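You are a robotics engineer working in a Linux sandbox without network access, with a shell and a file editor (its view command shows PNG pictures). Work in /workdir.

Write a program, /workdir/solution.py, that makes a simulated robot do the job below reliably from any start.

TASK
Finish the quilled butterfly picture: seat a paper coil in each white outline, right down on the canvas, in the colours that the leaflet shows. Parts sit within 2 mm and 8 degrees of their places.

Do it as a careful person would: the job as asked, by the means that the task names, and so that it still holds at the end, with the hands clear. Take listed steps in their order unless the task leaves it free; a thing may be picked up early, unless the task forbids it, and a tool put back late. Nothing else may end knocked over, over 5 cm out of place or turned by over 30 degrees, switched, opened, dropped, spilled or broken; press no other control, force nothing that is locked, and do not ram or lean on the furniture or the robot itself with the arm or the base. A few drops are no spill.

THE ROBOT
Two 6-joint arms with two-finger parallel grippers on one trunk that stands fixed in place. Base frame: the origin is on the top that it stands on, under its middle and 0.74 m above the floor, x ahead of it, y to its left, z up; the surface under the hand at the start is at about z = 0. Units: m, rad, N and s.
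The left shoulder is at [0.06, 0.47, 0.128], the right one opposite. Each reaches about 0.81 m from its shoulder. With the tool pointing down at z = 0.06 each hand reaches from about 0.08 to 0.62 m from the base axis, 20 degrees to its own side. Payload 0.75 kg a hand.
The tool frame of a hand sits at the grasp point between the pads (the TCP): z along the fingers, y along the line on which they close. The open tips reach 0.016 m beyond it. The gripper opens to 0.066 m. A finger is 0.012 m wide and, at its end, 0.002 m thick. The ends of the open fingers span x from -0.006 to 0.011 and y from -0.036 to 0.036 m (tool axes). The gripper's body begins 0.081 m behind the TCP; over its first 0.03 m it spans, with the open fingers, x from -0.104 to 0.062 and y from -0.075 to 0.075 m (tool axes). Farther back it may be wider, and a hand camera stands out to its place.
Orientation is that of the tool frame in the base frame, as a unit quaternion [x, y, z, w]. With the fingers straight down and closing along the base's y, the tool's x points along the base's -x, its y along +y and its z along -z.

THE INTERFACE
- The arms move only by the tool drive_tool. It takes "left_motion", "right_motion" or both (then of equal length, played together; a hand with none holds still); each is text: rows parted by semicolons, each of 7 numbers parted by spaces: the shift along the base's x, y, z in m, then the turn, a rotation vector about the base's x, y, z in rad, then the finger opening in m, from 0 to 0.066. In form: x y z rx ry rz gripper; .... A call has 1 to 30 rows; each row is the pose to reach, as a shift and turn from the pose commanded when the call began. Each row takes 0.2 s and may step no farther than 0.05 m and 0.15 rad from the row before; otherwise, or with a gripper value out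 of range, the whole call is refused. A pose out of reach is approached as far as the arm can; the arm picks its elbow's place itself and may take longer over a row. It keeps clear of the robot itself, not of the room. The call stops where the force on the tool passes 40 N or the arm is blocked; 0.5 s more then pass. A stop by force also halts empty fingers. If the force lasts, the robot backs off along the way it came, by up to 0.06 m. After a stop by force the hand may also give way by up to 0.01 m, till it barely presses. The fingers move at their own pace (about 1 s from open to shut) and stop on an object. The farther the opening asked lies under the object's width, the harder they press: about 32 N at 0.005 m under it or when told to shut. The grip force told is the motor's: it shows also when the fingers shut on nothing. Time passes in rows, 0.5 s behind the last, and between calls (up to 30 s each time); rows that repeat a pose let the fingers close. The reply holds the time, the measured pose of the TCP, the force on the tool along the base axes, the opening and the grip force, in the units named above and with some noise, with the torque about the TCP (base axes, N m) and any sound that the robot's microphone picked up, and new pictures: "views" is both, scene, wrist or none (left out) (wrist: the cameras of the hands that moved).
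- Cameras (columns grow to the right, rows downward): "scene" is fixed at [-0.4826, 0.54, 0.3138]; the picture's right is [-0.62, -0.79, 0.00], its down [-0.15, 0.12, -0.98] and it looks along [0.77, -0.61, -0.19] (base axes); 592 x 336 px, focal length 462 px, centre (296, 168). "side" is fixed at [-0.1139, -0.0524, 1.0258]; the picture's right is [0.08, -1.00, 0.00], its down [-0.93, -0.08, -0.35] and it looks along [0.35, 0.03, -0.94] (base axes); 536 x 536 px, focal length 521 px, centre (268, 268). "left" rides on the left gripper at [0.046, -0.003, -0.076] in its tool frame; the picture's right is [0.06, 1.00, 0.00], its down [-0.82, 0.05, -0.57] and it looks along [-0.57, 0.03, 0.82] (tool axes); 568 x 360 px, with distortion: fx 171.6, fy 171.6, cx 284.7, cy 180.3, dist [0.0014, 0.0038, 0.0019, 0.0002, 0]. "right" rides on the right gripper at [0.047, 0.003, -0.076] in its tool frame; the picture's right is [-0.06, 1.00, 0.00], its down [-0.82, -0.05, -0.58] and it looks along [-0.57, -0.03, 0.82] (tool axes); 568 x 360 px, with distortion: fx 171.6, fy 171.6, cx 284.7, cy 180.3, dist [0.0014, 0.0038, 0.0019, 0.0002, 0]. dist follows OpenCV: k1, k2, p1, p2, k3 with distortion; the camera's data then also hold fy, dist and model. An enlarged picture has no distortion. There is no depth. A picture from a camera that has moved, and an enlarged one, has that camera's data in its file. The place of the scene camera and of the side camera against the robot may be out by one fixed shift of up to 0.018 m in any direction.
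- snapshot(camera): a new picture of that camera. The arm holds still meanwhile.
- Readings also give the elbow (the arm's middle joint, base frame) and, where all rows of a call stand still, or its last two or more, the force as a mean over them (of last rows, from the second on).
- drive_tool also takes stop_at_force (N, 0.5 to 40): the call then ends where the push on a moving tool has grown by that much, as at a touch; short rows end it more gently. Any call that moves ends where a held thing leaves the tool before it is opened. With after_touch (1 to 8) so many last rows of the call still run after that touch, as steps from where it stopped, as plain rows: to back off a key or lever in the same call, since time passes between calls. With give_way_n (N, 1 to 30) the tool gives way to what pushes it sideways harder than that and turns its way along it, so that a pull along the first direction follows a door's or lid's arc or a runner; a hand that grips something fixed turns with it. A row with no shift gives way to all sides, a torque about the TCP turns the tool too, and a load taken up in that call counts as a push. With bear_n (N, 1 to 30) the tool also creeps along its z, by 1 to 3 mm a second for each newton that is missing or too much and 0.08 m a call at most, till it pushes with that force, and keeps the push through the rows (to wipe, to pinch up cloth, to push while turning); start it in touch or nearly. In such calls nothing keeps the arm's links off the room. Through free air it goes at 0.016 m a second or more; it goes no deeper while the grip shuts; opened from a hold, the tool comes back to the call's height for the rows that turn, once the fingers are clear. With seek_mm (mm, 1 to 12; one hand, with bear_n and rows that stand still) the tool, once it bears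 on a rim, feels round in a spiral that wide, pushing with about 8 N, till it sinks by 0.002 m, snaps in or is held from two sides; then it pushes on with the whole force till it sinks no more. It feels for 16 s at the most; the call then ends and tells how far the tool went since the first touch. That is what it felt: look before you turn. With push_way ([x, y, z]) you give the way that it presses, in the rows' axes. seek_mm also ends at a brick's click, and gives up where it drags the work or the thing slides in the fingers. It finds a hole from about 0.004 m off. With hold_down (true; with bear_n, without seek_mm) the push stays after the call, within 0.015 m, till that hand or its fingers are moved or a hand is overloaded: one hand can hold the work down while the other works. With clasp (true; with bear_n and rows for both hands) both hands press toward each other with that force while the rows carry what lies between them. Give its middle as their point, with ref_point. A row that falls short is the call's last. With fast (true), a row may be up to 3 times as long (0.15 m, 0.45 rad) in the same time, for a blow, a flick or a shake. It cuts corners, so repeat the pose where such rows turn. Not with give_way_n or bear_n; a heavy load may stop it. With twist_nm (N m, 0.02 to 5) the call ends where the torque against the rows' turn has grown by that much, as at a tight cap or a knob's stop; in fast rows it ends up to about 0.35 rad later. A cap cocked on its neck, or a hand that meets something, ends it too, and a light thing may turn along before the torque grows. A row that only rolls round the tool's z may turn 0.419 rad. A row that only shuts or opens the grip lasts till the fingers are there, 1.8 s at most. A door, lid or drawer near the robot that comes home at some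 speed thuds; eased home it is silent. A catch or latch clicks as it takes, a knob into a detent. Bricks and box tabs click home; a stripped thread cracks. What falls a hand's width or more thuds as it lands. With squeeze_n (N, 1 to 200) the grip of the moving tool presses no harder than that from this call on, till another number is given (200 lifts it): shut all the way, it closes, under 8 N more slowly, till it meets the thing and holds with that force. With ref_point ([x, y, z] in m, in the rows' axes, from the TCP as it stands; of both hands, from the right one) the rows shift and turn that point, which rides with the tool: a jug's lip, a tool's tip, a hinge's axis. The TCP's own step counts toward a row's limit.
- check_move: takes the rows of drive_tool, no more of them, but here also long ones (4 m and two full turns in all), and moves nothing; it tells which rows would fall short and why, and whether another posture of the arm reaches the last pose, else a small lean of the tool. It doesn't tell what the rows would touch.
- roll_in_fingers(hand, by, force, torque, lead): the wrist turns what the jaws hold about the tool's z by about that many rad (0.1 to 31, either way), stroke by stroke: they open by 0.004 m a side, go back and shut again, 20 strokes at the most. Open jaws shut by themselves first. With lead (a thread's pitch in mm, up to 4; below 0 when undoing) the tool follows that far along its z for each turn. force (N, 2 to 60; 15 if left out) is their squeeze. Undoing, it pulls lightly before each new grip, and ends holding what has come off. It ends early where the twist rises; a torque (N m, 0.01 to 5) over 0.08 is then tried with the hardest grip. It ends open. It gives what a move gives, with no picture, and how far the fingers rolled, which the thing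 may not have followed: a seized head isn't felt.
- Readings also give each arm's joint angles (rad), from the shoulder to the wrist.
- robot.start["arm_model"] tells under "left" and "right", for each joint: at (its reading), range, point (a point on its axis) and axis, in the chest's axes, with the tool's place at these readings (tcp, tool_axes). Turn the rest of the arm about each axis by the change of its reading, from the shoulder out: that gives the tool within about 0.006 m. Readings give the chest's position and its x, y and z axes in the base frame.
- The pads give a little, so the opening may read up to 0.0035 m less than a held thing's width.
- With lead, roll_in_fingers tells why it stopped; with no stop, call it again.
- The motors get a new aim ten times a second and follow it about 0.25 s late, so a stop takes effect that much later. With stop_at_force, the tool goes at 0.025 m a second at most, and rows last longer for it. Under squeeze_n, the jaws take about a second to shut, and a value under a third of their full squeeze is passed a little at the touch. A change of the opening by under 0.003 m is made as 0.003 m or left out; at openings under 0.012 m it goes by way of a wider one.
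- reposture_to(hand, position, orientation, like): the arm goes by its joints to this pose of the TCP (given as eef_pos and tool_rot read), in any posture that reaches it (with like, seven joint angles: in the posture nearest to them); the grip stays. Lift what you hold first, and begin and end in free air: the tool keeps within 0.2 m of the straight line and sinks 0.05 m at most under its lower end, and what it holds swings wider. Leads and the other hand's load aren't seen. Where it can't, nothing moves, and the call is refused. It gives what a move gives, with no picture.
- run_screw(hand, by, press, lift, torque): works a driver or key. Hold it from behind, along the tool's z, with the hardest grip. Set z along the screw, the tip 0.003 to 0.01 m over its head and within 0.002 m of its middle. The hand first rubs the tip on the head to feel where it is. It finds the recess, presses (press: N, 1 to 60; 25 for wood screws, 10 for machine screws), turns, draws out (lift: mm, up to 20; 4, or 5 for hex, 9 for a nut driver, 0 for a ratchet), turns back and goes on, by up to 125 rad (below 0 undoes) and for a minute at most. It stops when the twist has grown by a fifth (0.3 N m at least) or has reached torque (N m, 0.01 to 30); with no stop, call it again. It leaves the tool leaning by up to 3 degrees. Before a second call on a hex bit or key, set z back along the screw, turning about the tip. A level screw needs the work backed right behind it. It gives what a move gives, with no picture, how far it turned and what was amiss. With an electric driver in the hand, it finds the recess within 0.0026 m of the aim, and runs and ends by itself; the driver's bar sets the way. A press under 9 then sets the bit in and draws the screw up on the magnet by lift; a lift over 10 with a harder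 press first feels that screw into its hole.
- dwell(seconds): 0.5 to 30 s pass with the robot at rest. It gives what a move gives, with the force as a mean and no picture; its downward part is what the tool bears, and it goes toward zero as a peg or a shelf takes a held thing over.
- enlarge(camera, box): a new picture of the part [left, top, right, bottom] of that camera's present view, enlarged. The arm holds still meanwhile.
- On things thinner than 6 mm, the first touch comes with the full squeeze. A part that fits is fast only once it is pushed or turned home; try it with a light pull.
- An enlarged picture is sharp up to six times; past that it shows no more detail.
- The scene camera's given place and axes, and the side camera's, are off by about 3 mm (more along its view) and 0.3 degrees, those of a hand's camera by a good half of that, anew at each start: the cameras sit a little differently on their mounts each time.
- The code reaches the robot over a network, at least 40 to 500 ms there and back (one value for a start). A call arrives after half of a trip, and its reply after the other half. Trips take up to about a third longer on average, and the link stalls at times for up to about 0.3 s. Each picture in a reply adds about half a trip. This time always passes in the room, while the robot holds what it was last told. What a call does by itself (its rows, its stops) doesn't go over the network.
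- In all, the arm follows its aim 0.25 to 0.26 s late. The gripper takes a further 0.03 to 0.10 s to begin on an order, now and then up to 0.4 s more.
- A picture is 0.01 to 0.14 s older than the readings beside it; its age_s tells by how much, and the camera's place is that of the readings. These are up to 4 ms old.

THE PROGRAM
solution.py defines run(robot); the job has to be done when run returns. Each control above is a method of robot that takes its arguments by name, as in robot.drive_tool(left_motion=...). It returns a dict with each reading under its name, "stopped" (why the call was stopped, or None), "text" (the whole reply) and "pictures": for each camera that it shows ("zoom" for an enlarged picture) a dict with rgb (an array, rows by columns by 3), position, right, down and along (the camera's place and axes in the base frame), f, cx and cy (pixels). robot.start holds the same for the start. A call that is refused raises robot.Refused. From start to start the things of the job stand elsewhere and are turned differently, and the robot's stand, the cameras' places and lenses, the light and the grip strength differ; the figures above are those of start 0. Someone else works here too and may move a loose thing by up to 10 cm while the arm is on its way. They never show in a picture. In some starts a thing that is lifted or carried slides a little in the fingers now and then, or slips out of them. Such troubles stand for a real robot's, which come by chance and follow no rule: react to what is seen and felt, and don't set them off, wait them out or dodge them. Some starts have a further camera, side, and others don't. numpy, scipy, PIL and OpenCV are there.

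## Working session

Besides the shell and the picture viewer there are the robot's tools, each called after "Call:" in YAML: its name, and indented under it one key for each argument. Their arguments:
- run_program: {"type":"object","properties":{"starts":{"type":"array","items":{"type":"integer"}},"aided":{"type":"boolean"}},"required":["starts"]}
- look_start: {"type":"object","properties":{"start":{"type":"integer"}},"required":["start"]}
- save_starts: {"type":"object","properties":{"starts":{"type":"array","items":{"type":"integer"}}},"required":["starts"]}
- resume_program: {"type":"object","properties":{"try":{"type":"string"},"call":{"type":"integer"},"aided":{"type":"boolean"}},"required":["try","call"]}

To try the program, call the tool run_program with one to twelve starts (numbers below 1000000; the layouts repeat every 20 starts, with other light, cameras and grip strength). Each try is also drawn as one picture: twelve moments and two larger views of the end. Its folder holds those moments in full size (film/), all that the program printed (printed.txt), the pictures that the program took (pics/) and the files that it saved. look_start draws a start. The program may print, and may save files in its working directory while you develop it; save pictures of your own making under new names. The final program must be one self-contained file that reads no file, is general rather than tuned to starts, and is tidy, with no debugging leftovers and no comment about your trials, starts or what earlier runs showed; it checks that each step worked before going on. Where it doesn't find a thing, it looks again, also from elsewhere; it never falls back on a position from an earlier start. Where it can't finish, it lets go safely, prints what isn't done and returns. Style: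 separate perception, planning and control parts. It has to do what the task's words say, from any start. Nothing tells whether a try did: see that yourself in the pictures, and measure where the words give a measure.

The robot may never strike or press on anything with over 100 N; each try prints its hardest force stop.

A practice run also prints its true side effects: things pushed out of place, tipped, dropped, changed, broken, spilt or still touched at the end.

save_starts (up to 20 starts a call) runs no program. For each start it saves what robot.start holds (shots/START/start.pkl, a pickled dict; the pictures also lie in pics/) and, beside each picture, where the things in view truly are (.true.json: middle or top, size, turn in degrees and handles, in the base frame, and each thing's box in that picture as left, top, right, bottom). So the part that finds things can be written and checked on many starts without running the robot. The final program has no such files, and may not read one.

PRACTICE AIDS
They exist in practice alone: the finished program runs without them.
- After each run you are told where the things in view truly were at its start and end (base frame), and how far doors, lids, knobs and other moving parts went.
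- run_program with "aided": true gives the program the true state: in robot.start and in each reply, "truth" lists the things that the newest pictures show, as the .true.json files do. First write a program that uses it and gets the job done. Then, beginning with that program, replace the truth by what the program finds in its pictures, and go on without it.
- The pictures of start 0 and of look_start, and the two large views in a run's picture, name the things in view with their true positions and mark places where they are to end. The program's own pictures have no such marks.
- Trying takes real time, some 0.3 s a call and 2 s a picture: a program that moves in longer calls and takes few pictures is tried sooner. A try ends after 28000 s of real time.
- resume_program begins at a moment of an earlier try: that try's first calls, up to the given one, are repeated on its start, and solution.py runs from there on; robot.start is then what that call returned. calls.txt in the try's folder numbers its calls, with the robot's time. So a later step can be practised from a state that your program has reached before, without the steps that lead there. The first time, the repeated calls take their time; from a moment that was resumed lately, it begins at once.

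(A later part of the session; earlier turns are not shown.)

Call:
run_program:
  starts: [840000,841001,842002,843003,844004,845005,846006,847007,848008,849009]

```text
start 840000: the program ran to its end; ended at 561 s after 350 calls; force stops 0; side effects: none; picture: runs/053_start840000/film.png
truly, at the start (base frame, m): round coil middle [0.237, 0.167, 0.008], turned 118.0 degrees; petal coil middle [0.256, 0.286, 0.008], turned 100.0 degrees; petal coil middle [0.184, 0.288, 0.008], turned -119.0 degrees; petal coil middle [0.047, -0.233, 0.008], turned -14.0 degrees; petal coil middle [0.186, 0.165, 0.008], turned 78.0 degrees; petal coil middle [0.206, -0.303, 0.008], turned 108.0 degrees; petal coil middle [0.246, 0.226, 0.008], turned 13.0 degrees; leaf coil middle [0.321, -0.228, 0.008], turned 139.0 degrees; leaf coil middle [0.421, -0.365, 0.008], turned -98.0 degrees; wing coil middle [0.148, -0.245, 0.008], turned 134.0 degrees; wing coil middle [0.135, -0.35, 0.008], turned 63.0 degrees; leaflet middle [0.531, -0.031, 0.133], turned -86.0 degrees; outlined canvas middle [0.23, -0.03, 0.011], turned -90.0 degrees; dye tub middle [0.66, 0.27, 0.027], turned -105.0 degrees; quilling class sign middle [0.63, 0.42, 0.036], turned -74.0 degrees
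truly, at the end (base frame, m): round coil middle [0.252, 0.013, 0.025], turned 28.0 degrees; petal coil middle [0.273, -0.024, 0.025], turned -60.0 degrees; petal coil middle [0.273, 0.049, 0.025], turned 60.0 degrees; petal coil middle [0.231, -0.024, 0.025], turned -120.0 degrees; petal coil middle [0.231, 0.048, 0.025], turned 120.0 degrees; petal coil middle [0.21, 0.013, 0.025], turned -180.0 degrees; petal coil middle [0.294, 0.012, 0.025], turned 0.0 degrees; leaf coil middle [0.155, -0.005, 0.025], turned -101.0 degrees; leaf coil middle [0.178, -0.076, 0.025], turned 125.0 degrees; wing coil middle [0.267, -0.122, 0.025], turned -90.0 degrees; wing coil middle [0.283, -0.086, 0.025], turned 40.0 degrees; ribbon reel middle [0.575, -0.59, 0.011], turned -90.0 degrees; varnish tub middle [0.63, -0.49, 0.04], turned -90.0 degrees; quilling class sign middle [0.63, 0.42, 0.036], turned -74.0 degrees; dye tub middle [0.585, 0.605, 0.027], turned -60.0 degrees; dye tub middle [0.625, 0.55, 0.027], turned -100.0 degrees
# | 49 r0 -1.2 | 69 p1 -0.3 | 90 p2 -0.4 | 109 p4 -0.2 | 128 p3 -0.6 | 149 l9 -0.5 | 171 p5 -0.0 | 190 w8 -0.6 | 210 w7 -0.6 | 229 p6 -0.5 | 249 l> | 266 l10 c c 3.6 c c 3.9 c 3.4 FAIL | 317 l10 -0.1 | 337 || 350 calls

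start 841001: the program ran to its end; ended at 431 s after 337 calls; force stops 0; side effects: none; picture: runs/053_start841001/film.png
truly, at the start (base frame, m): round coil middle [0.26, 0.214, 0.008], turned -163.0 degrees; petal coil middle [0.43, 0.324, 0.008], turned 156.0 degrees; petal coil middle [0.271, 0.338, 0.008], turned 109.0 degrees; petal coil middle [0.107, -0.221, 0.008], turned 42.0 degrees; petal coil middle [0.152, 0.255, 0.008], turned -92.0 degrees; petal coil middle [0.228, -0.362, 0.008], turned 21.0 degrees; petal coil middle [0.376, 0.205, 0.008], turned -134.0 degrees; leaf coil middle [0.245, -0.239, 0.008], turned -147.0 degrees; leaf coil middle [0.289, -0.361, 0.008], turned 85.0 degrees; wing coil middle [0.328, -0.207, 0.008], turned -174.0 degrees; wing coil middle [0.013, -0.241, 0.008], turned 10.0 degrees; leaflet middle [0.543, -0.092, 0.133], turned -87.0 degrees; outlined canvas middle [0.23, -0.03, 0.011], turned -90.0 degrees; dye tub middle [0.66, 0.27, 0.027], turned -105.0 degrees
truly, at the end (base frame, m): round coil middle [0.252, 0.012, 0.025], turned 107.0 degrees; petal coil middle [0.21, 0.011, 0.025], turned -179.0 degrees; petal coil middle [0.273, 0.048, 0.025], turned 60.0 degrees; petal coil middle [0.293, 0.012, 0.025], turned 0.0 degrees; petal coil middle [0.273, -0.025, 0.025], turned -60.0 degrees; petal coil middle [0.231, 0.048, 0.025], turned 120.0 degrees; petal coil middle [0.231, -0.025, 0.025], turned -120.0 degrees; leaf coil middle [0.178, -0.077, 0.025], turned 125.0 degrees; leaf coil middle [0.154, -0.006, 0.025], turned -99.0 degrees; wing coil middle [0.282, -0.087, 0.025], turned 40.0 degrees; wing coil middle [0.266, -0.123, 0.025], turned -90.0 degrees; varnish tub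 middle [0.63, -0.49, 0.04], turned -90.0 degrees; ribbon reel middle [0.575, -0.59, 0.011], turned -90.0 degrees; quilling class sign middle [0.63, 0.42, 0.036], turned -74.0 degrees; dye tub middle [0.585, 0.605, 0.027], turned -60.0 degrees; ribbon reel middle [0.65, -0.39, 0.011], turned -90.0 degrees
# | 47 r0 -0.9 | 67 p5 0.2 | 86 p6 3.5 0.2 | 113 p3 0.2 | 133 p1 0.3 | 152 l9 -0.1 c | 172 w7 -0.1 | 194 p4 -0.2 | 213 p2 c 0.4 | 232 l> | 250 l10 c c 1.6 c c 1.6 c c -0.6 c | 286 w> | 304 w8 -0.1 | 324 || 337 calls

start 842002: the program ran to its end; ended at 380 s after 292 calls; force stops 0; side effects: none; picture: runs/053_start842002/film.png
truly, at the start (base frame, m): round coil middle [0.201, 0.142, 0.008], turned -11.0 degrees; petal coil middle [0.42, 0.323, 0.008], turned 89.0 degrees; petal coil middle [0.401, 0.21, 0.008], turned 77.0 degrees; petal coil middle [0.157, -0.15, 0.008], turned 67.0 degrees; petal coil middle [0.357, 0.339, 0.008], turned -91.0 degrees; petal coil middle [0.37, -0.294, 0.008], turned -94.0 degrees; petal coil middle [0.357, 0.149, 0.008], turned 180.0 degrees; leaf coil middle [0.453, -0.223, 0.008], turned 29.0 degrees; leaf coil middle [0.354, -0.383, 0.008], turned -20.0 degrees; wing coil middle [0.248, -0.206, 0.008], turned -176.0 degrees; wing coil middle [0.279, -0.403, 0.008], turned -64.0 degrees; outlined canvas middle [0.33, -0.03, 0.011], turned -90.0 degrees; leaflet middle [0.651, -0.027, 0.133], turned -83.0 degrees
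truly, at the end (base frame, m): round coil middle [0.352, 0.013, 0.025], turned -101.0 degrees; petal coil middle [0.31, 0.013, 0.025], turned -180.0 degrees; petal coil middle [0.331, -0.023, 0.025], turned -120.0 degrees; petal coil middle [0.394, 0.013, 0.025], turned 0.0 degrees; petal coil middle [0.331, 0.049, 0.025], turned 120.0 degrees; petal coil middle [0.373, -0.024, 0.025], turned -60.0 degrees; petal coil middle [0.373, 0.049, 0.025], turned 60.0 degrees; leaf coil middle [0.255, -0.004, 0.025], turned 80.0 degrees; leaf coil middle [0.278, -0.076, 0.025], turned 125.0 degrees; wing coil middle [0.383, -0.086, 0.025], turned 40.0 degrees; wing coil middle [0.365, -0.122, 0.025], turned -90.0 degrees; outlined canvas middle [0.33, -0.029, 0.011], turned -90.0 degrees
# | 49 r0 -0.7 | 70 p4 -0.2 | 91 p5 0.4 | 110 p3 -0.2 | 130 l9 -0.1 | 153 l10 -0.8 | 172 p1 0.2 | 191 w7 5.4 0.2 | 219 w8 -0.1 c | 238 p6 0.2 | 259 p2 -0.7 | 279 || 292 calls

start 843003: the program ran to its end; ended at 424 s after 325 calls; force stops 0; side effects: none; picture: runs/053_start843003/film.png
truly, at the start (base frame, m): round coil middle [0.183, 0.195, 0.008], turned -7.0 degrees; petal coil middle [0.402, 0.251, 0.008], turned 3.0 degrees; petal coil middle [0.296, 0.334, 0.008], turned -133.0 degrees; petal coil middle [0.25, -0.192, 0.008], turned 91.0 degrees; petal coil middle [0.098, 0.188, 0.008], turned 58.0 degrees; petal coil middle [0.198, -0.271, 0.008], turned -69.0 degrees; petal coil middle [0.482, 0.113, 0.008], turned 85.0 degrees; leaf coil middle [0.47, -0.23, 0.008], turned -143.0 degrees; leaf coil middle [0.403, -0.388, 0.008], turned 130.0 degrees; wing coil middle [0.367, -0.172, 0.008], turned 161.0 degrees; wing coil middle [0.099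, -0.22, 0.008], turned 34.0 degrees; outlined canvas middle [0.28, 0.02, 0.011], turned -90.0 degrees; leaflet middle [0.621, -0.04, 0.133], turned -90.0 degrees; dye tub middle [0.71, 0.32, 0.027], turned -105.0 degrees; quilling class sign middle [0.68, 0.47, 0.036], turned -74.0 degrees
truly, at the end (base frame, m): round coil middle [0.302, 0.062, 0.025], turned -99.0 degrees; petal coil middle [0.26, 0.061, 0.025], turned -180.0 degrees; petal coil middle [0.323, 0.098, 0.025], turned 60.0 degrees; petal coil middle [0.281, 0.025, 0.025], turned -120.0 degrees; petal coil middle [0.281, 0.097, 0.025], turned 120.0 degrees; petal coil middle [0.323, 0.025, 0.025], turned -60.0 degrees; petal coil middle [0.344, 0.061, 0.025], turned 0.0 degrees; leaf coil middle [0.205, 0.044, 0.025], turned -100.0 degrees; leaf coil middle [0.228, -0.028, 0.025], turned -55.0 degrees; wing coil middle [0.333, -0.037, 0.025], turned 40.0 degrees; wing coil middle [0.316, -0.073, 0.025], turned -90.0 degrees; ribbon reel middle [0.625, -0.54, 0.011], turned -90.0 degrees; ribbon reel middle [0.61, -0.61, 0.011], turned -90.0 degrees; varnish tub middle [0.68, -0.44, 0.04], turned -90.0 degrees; quilling class sign middle [0.68, 0.47, 0.036], turned -74.0 degrees
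# | 49 r0 -1.1 | 69 p5 -0.0 | 89 p3 -0.1 | 109 l9 4.6 2.3 5.1 0.1 | 156 w7 -0.4 | 177 p1 5.5 0.3 | 204 p6 0.1 | 224 l10 0.0 c | 243 p2 LOST s | 250 p2 -0.4 | 269 p4 -0.1 | 288 w8 -0.2 | 310 || 325 calls

start 844004: the program ran to its end; ended at 437 s after 301 calls; force stops 0; side effects: none; picture: runs/053_start844004/film.png
truly, at the start (base frame, m): round coil middle [0.176, 0.19, 0.008], turned 42.0 degrees; petal coil middle [0.39, 0.302, 0.008], turned 168.0 degrees; petal coil middle [0.356, 0.235, 0.008], turned 140.0 degrees; petal coil middle [0.262, -0.212, 0.008], turned 41.0 degrees; petal coil middle [0.065, 0.299, 0.008], turned 27.0 degrees; petal coil middle [0.426, -0.2, 0.008], turned -22.0 degrees; petal coil middle [0.452, 0.152, 0.008], turned 172.0 degrees; leaf coil middle [0.338, -0.208, 0.008], turned -170.0 degrees; leaf coil middle [0.433, -0.31, 0.008], turned -60.0 degrees; wing coil middle [0.215, -0.152, 0.008], turned 6.0 degrees; wing coil middle [0.194, -0.224, 0.008], turned 148.0 degrees; outlined canvas middle [0.28, 0.02, 0.011], turned -90.0 degrees; leaflet middle [0.622, 0.038, 0.133], turned -84.0 degrees; dye tub middle [0.71, 0.32, 0.027], turned -105.0 degrees
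truly, at the end (base frame, m): round coil middle [0.302, 0.062, 0.025], turned -48.0 degrees; petal coil middle [0.281, 0.099, 0.025], turned 120.0 degrees; petal coil middle [0.344, 0.062, 0.025], turned 0.0 degrees; petal coil middle [0.281, 0.025, 0.025], turned -120.0 degrees; petal coil middle [0.26, 0.062, 0.025], turned -180.0 degrees; petal coil middle [0.323, 0.025, 0.025], turned -60.0 degrees; petal coil middle [0.323, 0.098, 0.025], turned 60.0 degrees; leaf coil middle [0.205, 0.044, 0.025], turned -100.0 degrees; leaf coil middle [0.227, -0.027, 0.025], turned 125.0 degrees; wing coil middle [0.333, -0.037, 0.025], turned 40.0 degrees; wing coil middle [0.316, -0.073, 0.025], turned -90.0 degrees; ribbon reel middle [0.625, -0.54, 0.011], turned -90.0 degrees; ribbon reel middle [0.61, -0.61, 0.011], turned -90.0 degrees; varnish tub middle [0.68, -0.44, 0.04], turned -90.0 degrees
# | 49 r0 -1.0 | 69 p4 0.3 | 88 p2 -1.1 | 108 p3 0.3 | 129 l9 -0.3 | 151 p1 0.1 | 171 l10 -0.6 | 190 w7 -0.8 | 209 w8 0.1 | 229 p6 0.5 | 250 p> | 268 p5 0.2 | 288 c || 301 calls

start 845005: the program ran to its end; ended at 555 s after 378 calls; force stops 0; side effects: none; picture: runs/053_start845005/film.png
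truly, at the start (base frame, m): round coil middle [0.236, 0.127, 0.008], turned 171.0 degrees; petal coil middle [0.332, 0.318, 0.008], turned 31.0 degrees; petal coil middle [0.14, 0.307, 0.008], turned -27.0 degrees; petal coil middle [0.039, -0.211, 0.008], turned -137.0 degrees; petal coil middle [0.009, 0.123, 0.008], turned -85.0 degrees; petal coil middle [0.11, -0.345, 0.008], turned -129.0 degrees; petal coil middle [0.314, 0.15, 0.008], turned 93.0 degrees; leaf coil middle [0.36, -0.219, 0.008], turned -73.0 degrees; leaf coil middle [0.258, -0.349, 0.008], turned 49.0 degrees; wing coil middle [0.149, -0.201, 0.008], turned 149.0 degrees; wing coil middle [0.177, -0.404, 0.008], turned 60.0 degrees; leaflet middle [0.528, -0.051, 0.133], turned -81.0 degrees; outlined canvas middle [0.18, -0.03, 0.011], turned -90.0 degrees; dye tub middle [0.61, 0.27, 0.027], turned -105.0 degrees; quilling class sign middle [0.58, 0.42, 0.036], turned -74.0 degrees
truly, at the end (base frame, m): round coil middle [0.202, 0.011, 0.025], turned 81.0 degrees; petal coil middle [0.223, -0.025, 0.025], turned -60.0 degrees; petal coil middle [0.224, 0.048, 0.025], turned 60.0 degrees; petal coil middle [0.181, -0.024, 0.025], turned -120.0 degrees; petal coil middle [0.181, 0.047, 0.025], turned 120.0 degrees; petal coil middle [0.161, 0.011, 0.025], turned 180.0 degrees; petal coil middle [0.244, 0.011, 0.025], turned 0.0 degrees; leaf coil middle [0.127, -0.077, 0.025], turned 125.0 degrees; leaf coil middle [0.105, -0.005, 0.025], turned 80.0 degrees; wing coil middle [0.233, -0.087, 0.025], turned 40.0 degrees; wing coil middle [0.216, -0.123, 0.025], turned -90.0 degrees; quilling class sign middle [0.58, 0.42, 0.036], turned -74.0 degrees; varnish tub middle [0.58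, -0.49, 0.04], turned -90.0 degrees; ribbon reel middle [0.525, -0.59, 0.011], turned -90.0 degrees; dye tub middle [0.535, 0.605, 0.027], turned -60.0 degrees; dye tub middle [0.575, 0.55, 0.027], turned -100.0 degrees
# CUT 278 None ["right hand out of reach, approached as far as the arm can: row 7 (row 7: the arm would meet the robot's body; short by 0.003 m and 0.0 rad)"]
# CUT 320 None ["right hand out of reach, approached as far as the arm can: row 10 (row 10: the arm would meet the robot's body; short by 0.006 m and 0.017 rad)"]
# CUT 324 None ["right hand out of reach, approached as far as the arm can: row 18 (row 18: the arm would meet the robot's body; short by 0.014 m and 0.052 rad)"]
# | 49 r0 -0.8 | 69 p1 0.1 | 88 p2 -0.2 | 107 p3 LOST s | 112 w7 -0.7 | 133 l9 -0.6 | 153 p3 5.3 -0.1 | 182 p> | 199 p4 0.2 | 219 l10 0.1 | 239 w> | 257 w8 -0.7 | 277 p> FAIL | 281 p> | 299 p6 -0.1 | 319 p> FAIL | 323 p5 FAIL | 327 p> | 345 p5 0.2 | 365 c c || 378 calls

start 846006: the program ran to its end; ended at 566 s after 361 calls; force stops 0; side effects: none; picture: runs/053_start846006/film.png
truly, at the start (base frame, m): round coil middle [0.191, 0.278, 0.008], turned -173.0 degrees; petal coil middle [0.485, 0.422, 0.008], turned 67.0 degrees; petal coil middle [0.346, 0.4, 0.008], turned -44.0 degrees; petal coil middle [0.182, -0.127, 0.008], turned 154.0 degrees; petal coil middle [0.114, 0.256, 0.008], turned 78.0 degrees; petal coil middle [0.331, -0.192, 0.008], turned -58.0 degrees; petal coil middle [0.518, 0.309, 0.008], turned -28.0 degrees; leaf coil middle [0.517, -0.008, 0.008], turned -72.0 degrees; leaf coil middle [0.432, -0.137, 0.008], turned -171.0 degrees; wing coil middle [0.299, -0.101, 0.008], turned -162.0 degrees; wing coil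 middle [0.171, -0.276, 0.008], turned 9.0 degrees; outlined canvas middle [0.33, 0.07, 0.011], turned -90.0 degrees; leaflet middle [0.674, -0.029, 0.133], turned -84.0 degrees
truly, at the end (base frame, m): round coil middle [0.352, 0.112, 0.025], turned 99.0 degrees; petal coil middle [0.373, 0.076, 0.025], turned -60.0 degrees; petal coil middle [0.394, 0.112, 0.025], turned 1.0 degrees; petal coil middle [0.33, 0.076, 0.025], turned -120.0 degrees; petal coil middle [0.33, 0.148, 0.025], turned 121.0 degrees; petal coil middle [0.31, 0.112, 0.025], turned -179.0 degrees; petal coil middle [0.373, 0.148, 0.025], turned 60.0 degrees; leaf coil middle [0.254, 0.096, 0.025], turned 80.0 degrees; leaf coil middle [0.278, 0.024, 0.025], turned 125.0 degrees; wing coil middle [0.366, -0.022, 0.025], turned -90.0 degrees; wing coil middle [0.383, 0.014, 0.025], turned 40.0 degrees; outlined canvas middle [0.33, 0.07, 0.011], turned -90.0 degrees; ribbon reel middle [0.675, -0.49, 0.011], turned -90.0 degrees
# | 47 r0 -1.1 | 67 p1 1.6 0.2 | 96 p2 3.7 0.1 | 126 p3 -0.4 | 146 l9 -0.7 | 166 w8 -0.1 | 185 p4 -0.2 | 205 w7 3.4 -0.2 | 233 l10 -0.1 | 254 p> | 272 p5 -0.0 | 294 p> | 314 p6 2.5 7.9 0.8 c | 350 c || 361 calls

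start 847007: the program ran to its end; ended at 502 s after 361 calls; force stops 0; side effects: none; picture: runs/053_start847007/film.png
truly, at the start (base frame, m): round coil middle [0.208, 0.171, 0.008], turned -116.0 degrees; petal coil middle [0.443, 0.219, 0.008], turned 178.0 degrees; petal coil middle [0.344, 0.304, 0.008], turned -172.0 degrees; petal coil middle [0.017, -0.2, 0.008], turned 117.0 degrees; petal coil middle [0.322, 0.164, 0.008], turned 1.0 degrees; petal coil middle [0.257, -0.435, 0.008], turned -18.0 degrees; petal coil middle [0.348, 0.243, 0.008], turned -13.0 degrees; leaf coil middle [0.292, -0.228, 0.008], turned 149.0 degrees; leaf coil middle [0.228, -0.322, 0.008], turned 0.0 degrees; wing coil middle [0.213, -0.253, 0.008], turned -69.0 degrees; wing coil middle [0.026, -0.327, 0.008], turned 22.0 degrees; leaflet middle [0.55, -0.11, 0.133], turned -101.0 degrees; outlined canvas middle [0.23, -0.03, 0.011], turned -90.0 degrees; dye tub middle [0.66, 0.27, 0.027], turned -105.0 degrees; quilling class sign middle [0.63, 0.42, 0.036], turned -74.0 degrees
truly, at the end (base frame, m): round coil middle [0.252, 0.013, 0.025], turned 154.0 degrees; petal coil middle [0.272, -0.024, 0.025], turned -60.0 degrees; petal coil middle [0.273, 0.048, 0.025], turned 60.0 degrees; petal coil middle [0.231, -0.024, 0.025], turned -120.0 degrees; petal coil middle [0.231, 0.048, 0.025], turned 120.0 degrees; petal coil middle [0.21, 0.013, 0.025], turned -179.0 degrees; petal coil middle [0.295, 0.012, 0.025], turned 0.0 degrees; leaf coil middle [0.155, -0.004, 0.025], turned -100.0 degrees; leaf coil middle [0.178, -0.077, 0.025], turned 125.0 degrees; wing coil middle [0.283, -0.087, 0.025], turned 40.0 degrees; wing coil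 middle [0.266, -0.123, 0.025], turned -90.0 degrees; quilling class sign middle [0.63, 0.42, 0.036], turned -74.0 degrees; ribbon reel middle [0.575, -0.59, 0.011], turned -90.0 degrees; varnish tub middle [0.63, -0.49, 0.04], turned -90.0 degrees; dye tub middle [0.585, 0.605, 0.027], turned -60.0 degrees; dye tub middle [0.625, 0.55, 0.027], turned -100.0 degrees
# | 47 r0 1.9 0.1 | 75 p1 -0.1 | 95 p2 3.1 0.2 | 122 p4 0.0 | 143 p3 -0.2 | 163 l9 0.1 | 187 w7 -0.5 | 206 p5 0.2 | 227 l> | 245 l10 r c -0.8 | 270 w> | 291 w8 0.2 c | 310 p> | 327 p6 0.1 | 348 c || 361 calls

start 848008: the program ran to its end; ended at 421 s after 330 calls; force stops 0; side effects: none; picture: runs/053_start848008/film.png
truly, at the start (base frame, m): round coil middle [0.366, 0.119, 0.008], turned 112.0 degrees; petal coil middle [0.541, 0.17, 0.008], turned 34.0 degrees; petal coil middle [0.302, 0.112, 0.008], turned 60.0 degrees; petal coil middle [0.211, -0.257, 0.008], turned -8.0 degrees; petal coil middle [0.294, 0.186, 0.008], turned 133.0 degrees; petal coil middle [0.342, -0.519, 0.008], turned 39.0 degrees; petal coil middle [0.521, 0.064, 0.008], turned -91.0 degrees; leaf coil middle [0.497, -0.195, 0.008], turned 2.0 degrees; leaf coil middle [0.49, -0.303, 0.008], turned 141.0 degrees; wing coil middle [0.393, -0.332, 0.008], turned 114.0 degrees; wing coil middle [0.28, -0.334, 0.008], turned -20.0 degrees; outlined canvas middle [0.33, -0.08, 0.011], turned -90.0 degrees; leaflet middle [0.67, -0.102, 0.133], turned -93.0 degrees
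truly, at the end (base frame, m): round coil middle [0.352, -0.039, 0.025], turned 155.0 degrees; petal coil middle [0.331, -0.001, 0.025], turned 120.0 degrees; petal coil middle [0.373, -0.002, 0.025], turned 60.0 degrees; petal coil middle [0.33, -0.075, 0.025], turned -120.0 degrees; petal coil middle [0.31, -0.038, 0.025], turned -180.0 degrees; petal coil middle [0.373, -0.075, 0.025], turned -60.0 degrees; petal coil middle [0.394, -0.039, 0.025], turned 0.0 degrees; leaf coil middle [0.256, -0.055, 0.025], turned -100.0 degrees; leaf coil middle [0.278, -0.127, 0.025], turned -55.0 degrees; wing coil middle [0.383, -0.137, 0.025], turned 40.0 degrees; wing coil middle [0.367, -0.173, 0.025], turned -90.0 degrees; outlined canvas middle [0.33, -0.08, 0.011], turned -90.0 degrees
# | 47 r0 5.0 7.7 -0.5 | 83 l9 -0.5 | 105 l10 -0.5 | 127 w7 -0.4 | 146 w8 0.1 | 166 p1 0.3 | 189 p6 0.1 | 208 p3 0.6 | 229 p5 2.8 1.0 | 256 p4 r r 0.2 | 289 p2 r c c 0.3 c | 317 c || 330 calls

start 849009: the program ran to its end; ended at 430 s after 327 calls; force stops 0; side effects: none; picture: runs/053_start849009/film.png
truly, at the start (base frame, m): round coil middle [0.128, 0.158, 0.008], turned -100.0 degrees; petal coil middle [0.376, 0.282, 0.008], turned 135.0 degrees; petal coil middle [0.307, 0.253, 0.008], turned 33.0 degrees; petal coil middle [0.184, -0.227, 0.008], turned 108.0 degrees; petal coil middle [0.236, 0.264, 0.008], turned -71.0 degrees; petal coil middle [0.222, -0.391, 0.008], turned 73.0 degrees; petal coil middle [0.346, 0.178, 0.008], turned 82.0 degrees; leaf coil middle [0.403, -0.191, 0.008], turned -137.0 degrees; leaf coil middle [0.317, -0.36, 0.008], turned 76.0 degrees; wing coil middle [0.345, -0.264, 0.008], turned 89.0 degrees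; wing coil middle [0.003, -0.133, 0.008], turned 8.0 degrees; outlined canvas middle [0.23, -0.03, 0.011], turned -90.0 degrees; leaflet middle [0.575, -0.043, 0.133], turned -96.0 degrees; dye tub middle [0.66, 0.27, 0.027], turned -105.0 degrees; quilling class sign middle [0.63, 0.42, 0.036], turned -74.0 degrees; dye tub middle [0.585, 0.605, 0.027], turned -60.0 degrees
truly, at the end (base frame, m): round coil middle [0.252, 0.012, 0.025], turned 170.0 degrees; petal coil middle [0.231, 0.048, 0.025], turned 120.0 degrees; petal coil middle [0.273, 0.048, 0.025], turned 60.0 degrees; petal coil middle [0.231, -0.025, 0.025], turned -120.0 degrees; petal coil middle [0.273, -0.025, 0.025], turned -60.0 degrees; petal coil middle [0.211, 0.012, 0.025], turned -180.0 degrees; petal coil middle [0.294, 0.012, 0.025], turned 0.0 degrees; leaf coil middle [0.178, -0.077, 0.025], turned 125.0 degrees; leaf coil middle [0.155, -0.006, 0.025], turned -100.0 degrees; wing coil middle [0.283, -0.088, 0.025], turned 40.0 degrees; wing coil middle [0.266, -0.123, 0.025], turned -90.0 degrees; quilling class sign middle [0.63, 0.42, 0.036], turned -74.0 degrees; ribbon reel middle [0.575, -0.59, 0.011], turned -90.0 degrees; varnish tub middle [0.63, -0.49, 0.04], turned -90.0 degrees; dye tub middle [0.585, 0.605, 0.027], turned -60.0 degrees; dye tub middle [0.625, 0.55, 0.027], turned -100.0 degrees
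# | 47 r0 -1.4 | 67 p4 -0.0 | 86 p2 0.0 | 105 p1 0.1 | 124 p3 0.2 | 143 l9 -0.4 | 164 w7 0.2 | 184 p5 0.4 | 204 p6 0.6 | 224 l> | 242 l10 c 2.8 c h -0.4 | 275 w> | 295 w8 0.2 | 314 || 327 calls
```

```bash
cd /workdir; cat src/g_work.py
```

```text
# ======================================================================================================
# Control: moving one coil
# ======================================================================================================

APPROACH_HEIGHT = 0.04
HOVER_HEIGHT = WALL_HEIGHT + 10 * MM
# The hand sinks as its fingers close, by this share of its distance from the shoulder.
SINKING = 0.004
# Where the coil is aimed, in the frame of its outline, on the first and on later attempts to seat it.
SEATING_AIMS = MM * np.array([(0, 0), (0, 0), (-0.6, 0), (0.6, 0), (0, 0.6), (0, -0.6)])


class Lost(Exception):
    """The coil is no longer where it was, on the table or in the fingers."""


class Transfer:
    """Carries out one move, and checks each step of it."""

    def __init__(self, bench, planner, move):
        self.bench, self.planner, self.move = bench, planner, move
        self.scene, self.space = bench.scene, bench.space
        self.arm, self.coil = bench.use(move.hand), move.coil
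        self.source = self.coil.pose
        self.canvas = bench.calibration.canvas
        self.held = None
        self.spiral_error = np.eye(4)
        self.allowance = np.zeros(2)

    def run(self):
        """Tells whether the move went as planned, or has only to be planned anew."""
        if not self.approach():
            return self.give_up(self.source)
        if self.is_outdated():
            return True
        if not self.take():
            return self.give_up(self.source)
        if self.move.outline is None:
            return self.set_down(self.move.goal) or self.give_up(self.move.goal)
        if not self.seat():
            self.put_aside()
            return False
        self.release()
        return self.confirm()

    def give_up(self, pose):
        """Has the planner avoid this grasp for a coil at that pose."""
        self.planner.avoid(self.arm.hand, pose @ self.move.grasp.grip)
        return False

    def measure_lying(self):
        if not self.scene.locate(self.arm.look(self.coil.middle, 0.16), self.coil):
            raise Lost

    def is_outdated(self):
        """Whether the coil lies so differently from the plan that the grasp has to be chosen anew."""
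        change, grasp = offset(self.source, self.coil.pose), self.move.grasp
        tool = self.coil.pose @ grasp.grip
        _, cost = self.space.rate(self.arm.hand, tool[None], grasp.opening, self.coil, slack=0.06)
        return norm(change[:2]) > 9 * MM or norm(change[3:5]) > 0.1 or abs(change[5]) > 0.25 or cost[0] >= NO_WAY

    def approach(self):
        """Brings the open hand over the coil."""
        arm, grasp = self.arm, self.move.grasp
        goal = self.coil.pose @ grasp.grip
        above = arm.chain.solve(raised(goal, APPROACH_HEIGHT), arm.chain.solve(goal)[0])[0]
        if not self.bench.travel(arm, above, grasp.opening):
            return False
        self.measure_lying()
        return True

    def stage(self, tool):
        """Takes the tool to that pose, as Arm.go does. A sideways miss is allowed for on the next attempt."""
        arrived = self.arm.go(rigid((*self.allowance, 0.0)) @ tool)
        self.allowance = np.clip(self.allowance + offset(self.arm.tool, tool)[:2], -5 * MM, 5 * MM)
        return arrived

    def reach(self):
        """Lowers the open fingers round the coil, and tells whether they got there."""
        arm, grip = self.arm, self.move.grasp.grip
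        if not self.stage(raised(self.coil.pose @ grip, 0.018)):
            return False
        self.measure_lying()
        goal = raised(self.coil.pose @ grip, SINKING * norm(self.coil.middle - arm.chain.shoulder))
        error = offset(arm.tool, goal)
        print('    stage', error * U)  #D
        if norm(error[:2]) > 4.5 * MM or norm(error[3:]) > 0.1 or not arm.shift(error[:3] + (0.0, 0.0, 7 * MM)):
            return False
        for _ in range(2):
            moved = arm.shift(offset(arm.tool, goal)[:3])
            error = offset(arm.tool, goal)
            print('    down', error * U)  #D
            if error[2] > -1 * MM or not moved:
                break
        return abs(error[2]) < 2 * MM and norm(error[:2]) < 3 * MM

    def take(self):
        """Grips the coil and lifts it."""
        arm, coil = self.arm, self.coil
        for _ in range(3):
            if self.reach():
                break
            STAT.append('r')  #D
            arm.rise(APPROACH_HEIGHT - offset(coil.pose @ self.move.grasp.grip, arm.tool)[2])
        else:
            return False
        self.source = coil.pose
        arm.grip(0.0)
        print('    grip', arm.gap, arm.reply[arm.hand + '_grip_force'])  #D
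        if not self.grips():
            self.release()
            self.give_up(self.source)
            raise Lost
        view = arm.look(coil.middle, 0.1)
        follow_coil(view, coil, spreads(5 * MM, 1 * MM, SLIGHT_TILT, 0.13), spreads(8 * MM, 2 * MM, 0.13, 0.7))
        self.held = inverse(arm.tool) @ coil.pose
        self.lift()
        return True

    def grips(self):
        return self.arm.gap > 0.6 * self.coil.kind.width

    def check_grip(self):
        self.coil.pose = self.arm.tool @ self.held
        if not self.grips():
            print('# DROP', ncall(), show(self.coil.pose))  #D
            self.held = None
            self.arm.rise(max(TRAVEL_HEIGHT - self.coil.pose[2, 3], 0.01))
            raise Lost

    def lift(self):
        self.arm.rise(max(TRAVEL_HEIGHT - (self.arm.tool @ self.held)[2, 3], 0.01))
        self.check_grip()

    def bring(self, goal):
        """Carries the coil to the place high over the goal, and tells whether it got there."""
        tool = raised(goal, TRAVEL_HEIGHT - goal[2, 3]) @ inverse(self.held)
        q, cost = self.space.rate(self.arm.hand, tool[None], self.arm.gap, self.coil, slack=0.06)
        arrived = cost[0] < NO_WAY and self.bench.travel(self.arm, q[0], spare=self.coil)
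        self.check_grip()
        return arrived

    def lower(self, goal, height):
        """Shifts the coil's middle to that height over where the goal has it."""
        middle = (self.coil.kind.centre, 0.0, 0.0)
        self.arm.shift(carry(raised(goal, height), middle) - carry(self.arm.tool @ self.held, middle))
        print('    lower', show(inverse(goal) @ self.arm.tool @ self.held), self.arm.reply[self.arm.hand + '_force'])  #D

    def view_held(self):
        """Finds the held coil, which may have slid or tipped, by its spiral. Gives the view, or None."""
        self.check_grip()
        view = self.arm.look(self.coil.middle, 0.12)
        choices = spreads(4 * MM, 2 * MM, SLIGHT_TILT, 0.07), spreads(10 * MM, 5 * MM, 0.37, 0.19)
        return view if follow_coil(view, self.coil, *choices) else None

    def measure_held(self):
        """Measures the held coil by its edges, and the canvas under it in the same view, and tells if it could."""
        view = self.view_held()
        if view is None:
            return False
        others = [other.corners() for other in self.scene.coils if other is not self.coil]
        fit = fit_coil(view, self.coil, spreads(2 * MM, 1.5 * MM, 0.015, 0.05), 1.5 * MM, others, exact=True)
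        print('    exact', fit and (fit.visible, round(fit.share, 2)), fit and offset(self.coil.pose, fit.pose) * U)  #D
        self.spiral_error = inverse(self.coil.pose) @ fit.pose if fit else np.eye(4)
        self.coil.pose = self.coil.pose @ self.spiral_error
        self.held = inverse(view.tool) @ self.coil.pose
        self.canvas = self.scene.canvas_in(view, self.canvas)
        return True

    def tip_height(self):
        """How far the fingers end above the coil's foot."""
        return min(carry(inverse(self.held), finger_corners(side, self.arm.gap))[:, 2].min() for side in (-1, 1))

    def seat(self):
        """Lines the coil up and lowers it, again and again until it has gone right down into its outline."""
        place, self.allowance = inverse(self.canvas) @ self.move.goal, np.zeros(2)
        for aim in SEATING_AIMS:
            print('  --', ncall(), aim * 1e3)  #D
            if not self.bring(self.canvas @ place):
                break
            if not self.measure_held() or self.tip_height() < 4.5 * MM:
                STAT.append('tips%.1f' % (self.tip_height() * 1e3))  #D
                return False
            aimed = place @ rigid((*aim, 0.0))
            if self.hover(aimed):
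                self.lower(self.canvas @ aimed, WALL_HEIGHT + 3 * MM)
                self.lower(self.canvas @ aimed, -2 * MM)
                if self.is_down(self.canvas @ place):
                    return True
            else: STAT.append('h')  #D
            self.lift()
        return self.give_up(self.move.goal)

    def hover(self, place):
        """Holds the coil close over that place of the canvas, and tells whether it is lined up with it."""
        self.stage(raised(self.canvas @ place, HOVER_HEIGHT) @ inverse(self.held))
        seen = self.measure_held()
        error = offset(self.coil.pose, self.canvas @ place)
        print('    hover', error * U, 'tips %.1f' % (self.tip_height() * 1e3))  #D
        return seen and norm(error[:2]) < 3.5 * MM and norm(error[3:5]) < 0.05 and abs(error[5]) < 0.025

    def is_down(self, goal):
        """Whether the held coil's foot is on the canvas all round, or as near it as the fingers let it get."""
        view = self.view_held()
        if view is None:
            STAT.append('t')  #D
            return False
        self.coil.pose = self.coil.pose @ self.spiral_error
        self.held = inverse(view.tool) @ self.coil.pose
        print('   ', ncall(), 'contact', show(inverse(goal) @ self.coil.pose), 'foot %.1f' % (foot_height(self.coil, goal) * 1e3))  #D
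        STAT.append('%.1f' % (foot_height(self.coil, goal) * 1e3))  #D
        return foot_height(self.coil, goal) < 1.5 * MM + max(WALL_HEIGHT - self.tip_height(), 0.0)

    def release(self):
        self.arm.grip(min(max(self.arm.gap, self.coil.kind.width) + 0.009, FULL_OPENING))
        self.held = None
        self.arm.rise(APPROACH_HEIGHT)

    def confirm(self):
        """Looks at the coil that was let go, if need be from aside too, and tells whether it sits in its outline."""
        def is_seated(view):
            return self.scene.check_seat(view, self.scene.canvas_in(view, self.canvas), self.move.outline, self.coil)

        if is_seated(self.arm.look(self.coil.middle, 0.14)):
            return True
        STAT.append('again')  #D
        view = self.bench.close_up(self.coil.middle)
        if view and is_seated(view):
            return True
        STAT.append('UNSEATED')  #D
        if not (view and self.scene.locate(view, self.coil)):
            raise Lost
        return False

    def place_below(self):
        return levelled(self.coil.pose, self.scene.ground(self.coil.middle))

    def set_down(self, goal):
        """Puts the coil down at the goal and tells so, or else back where it came from."""
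        arrived = self.bring(goal)
        if not arrived:
            goal = self.source
            if not self.bring(goal):
                goal = self.place_below()
        if self.view_held():
            self.held = inverse(self.arm.tool) @ self.coil.pose
        self.arm.go(raised(goal, 0.016) @ inverse(self.held))
        self.lower(goal, 6 * MM)
        self.lower(goal, -1.5 * MM)
        self.check_grip()
        self.release()
        self.coil.pose = goal
        self.measure_lying()
        return arrived

    def put_aside(self):
        """Puts the coil down on a free place, to be taken afresh."""
        grasp = Grasp(inverse(self.held), self.move.grasp.opening, 0.0)
        goal = self.planner.resting_place(self.arm.hand, grasp, self.coil)
        self.set_down(self.source if goal is None else goal)


class Righting(Transfer):
    """Brings a toppled coil to a free place, and pushes it over there if it stands on its side."""
    OPENING = 0.05
    # The way of the pushing fingertip: how far it is past the coil's near face, and how far over the coil's top.
    PUSH = MM * np.array([(-4, -12), (5, -3), (15, 0), (26, 0)])

    def run(self):
        if not (self.approach() and self.take()):
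            return self.give_up(self.source)
        goal = self.move.goal if self.bring(self.move.goal) else self.place_below()
        standing = self.arm.gap < COIL_HEIGHT + 2.5 * MM
        self.arm.go(raised(goal, 0.018) @ inverse(self.held))
        self.lower(goal, 8 * MM)
        self.lower(goal, standing * STANDING_RISE - 1 * MM)
        self.check_grip()
        self.arm.grip(self.OPENING)
        self.held, self.coil.pose = None, goal
        if standing:
            self.push_over(goal[2, 3] + self.coil.kind.width)
        self.arm.rise(APPROACH_HEIGHT)
        if not self.bench.find_again(self.coil):
            raise Lost
        return True

    def measure_lying(self):
        """A toppled coil shows no spiral, so its pose stays as it was found."""

    def grips(self):
        return self.arm.gap > 0.6 * COIL_HEIGHT

    def push_over(self, top):
        STAT.append('push')  #D
        tool = self.arm.tool
        way, tips = unit(tool[:3, 1] * (1, 1, 0)), carry(tool, FINGER)[:, 2].min()
        touch = way * (self.OPENING - COIL_HEIGHT) / 2 + (0.0, 0.0, top - tips)
        shifts = [touch + way * past + (0.0, 0.0, over) for past, over in self.PUSH]
        self.arm.follow([self.arm.angles_for(rigid(shift) @ tool) for shift in shifts], step=4 * MM)
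        self.coil.pose = rigid(way * (COIL_HEIGHT + self.coil.kind.width) / 2) @ self.coil.pose


# ======================================================================================================
# The job
# ======================================================================================================

class Job:
    ROUNDS = 3
    MOST_MOVES = 50
    MOST_FAILURES = 10

    def __init__(self, robot):
        self.bench = Bench(robot)
        self.scene = self.bench.scene
        self.planner = Planner(self.scene, self.bench.space)
        self.refused = robot.Refused
        self.moves_left = self.MOST_MOVES
        self.transfer = None

    def next_move(self):
        """The leaflet asks for the round coil first."""
        coils = [coil for coil in self.scene.loose() if coil.failures < self.MOST_FAILURES]
        outlines = self.scene.open_outlines()
        first = [outline for outline in outlines if outline.kind is ROUND]
        return self.planner.next_move(coils, first) or self.planner.next_move(coils, outlines)

    def carry_out(self, move):
        print('=====', ncall(), move.hand, move.coil.kind.name, move.coil.colour, 'cost %.2f' % move.cost, move.outline and self.scene.outlines.index(move.outline), show(move.coil.pose), show(move.grasp.grip))  #D
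        STAT.append('| %d %s%s' % (ncall(), move.coil.kind.name[0], self.scene.outlines.index(move.outline) if move.outline else '>'))  #D
        self.moves_left -= 1
        self.transfer = (Righting if move.coil.toppled else Transfer)(self.bench, self.planner, move)
        try:
            if not self.transfer.run():
                STAT.append('FAIL')  #D
                move.coil.failures += 1
                self.bench.look_round(move.coil.middle)
                self.bench.search()
        except Lost:
            STAT.append('LOST')  #D
            self.scene.lose(move.coil)
            self.bench.search(move.coil.middle)

    def inspect(self):
        """Looks at every seated coil once more. One that is no longer down in its outline counts as loose."""
        unchecked = [outline for outline in self.scene.outlines if outline.coil]
        while unchecked:
            first = unchecked.pop(0)
            view = self.bench.close_up(first.coil.middle)
            if view is None:
                continue
            canvas = self.scene.canvas_in(view, self.bench.calibration.canvas)
            if not self.scene.check_seat(view, canvas, first, first.coil):
                STAT.append('REDO%d' % self.scene.outlines.index(first))  #D
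                first.coil = None
            shown = [outline for outline in unchecked if view.shows(outline.coil.corners()).all()]
            for outline in shown:
                if self.scene.check_seat(view, canvas, outline, outline.coil):
                    unchecked.remove(outline)

    def run(self):
        self.bench.prepare()
        for _ in range(self.ROUNDS):
            self.bench.search()
            while self.moves_left and (move := self.next_move()):
                self.carry_out(move)
            STAT.append('| %d' % ncall())  #D
            self.inspect()
            if not self.scene.open_outlines():
                break
            self.bench.recheck()
        self.bench.look_at(self.bench.active.hand, self.bench.calibration.canvas[:3, 3] + (0, 0, WALL_TOP), 0.25, 0.42, 0.0)  #D
        note('final')  #D

    def withdraw(self):
        """Puts down what is still in the hand, and takes the hand out of the way."""
        if self.transfer and self.transfer.held is not None:
            with suppress(Lost, self.refused):
                self.transfer.put_aside()
        with suppress(self.refused):
            self.bench.park()


def run(robot):
    job = Job(robot)
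    try:
        job.run()
    except Exception as trouble:
        print('Not done: %s (%s).' % (trouble, type(trouble).__name__))
        print(''.join('# ' + line + '\n' for line in _tb.format_exc().split('\n')))  #D
    job.withdraw()
    for outline in job.scene.open_outlines():
        print('Not done: a %s outline has no coil.' % outline.kind.name)
```

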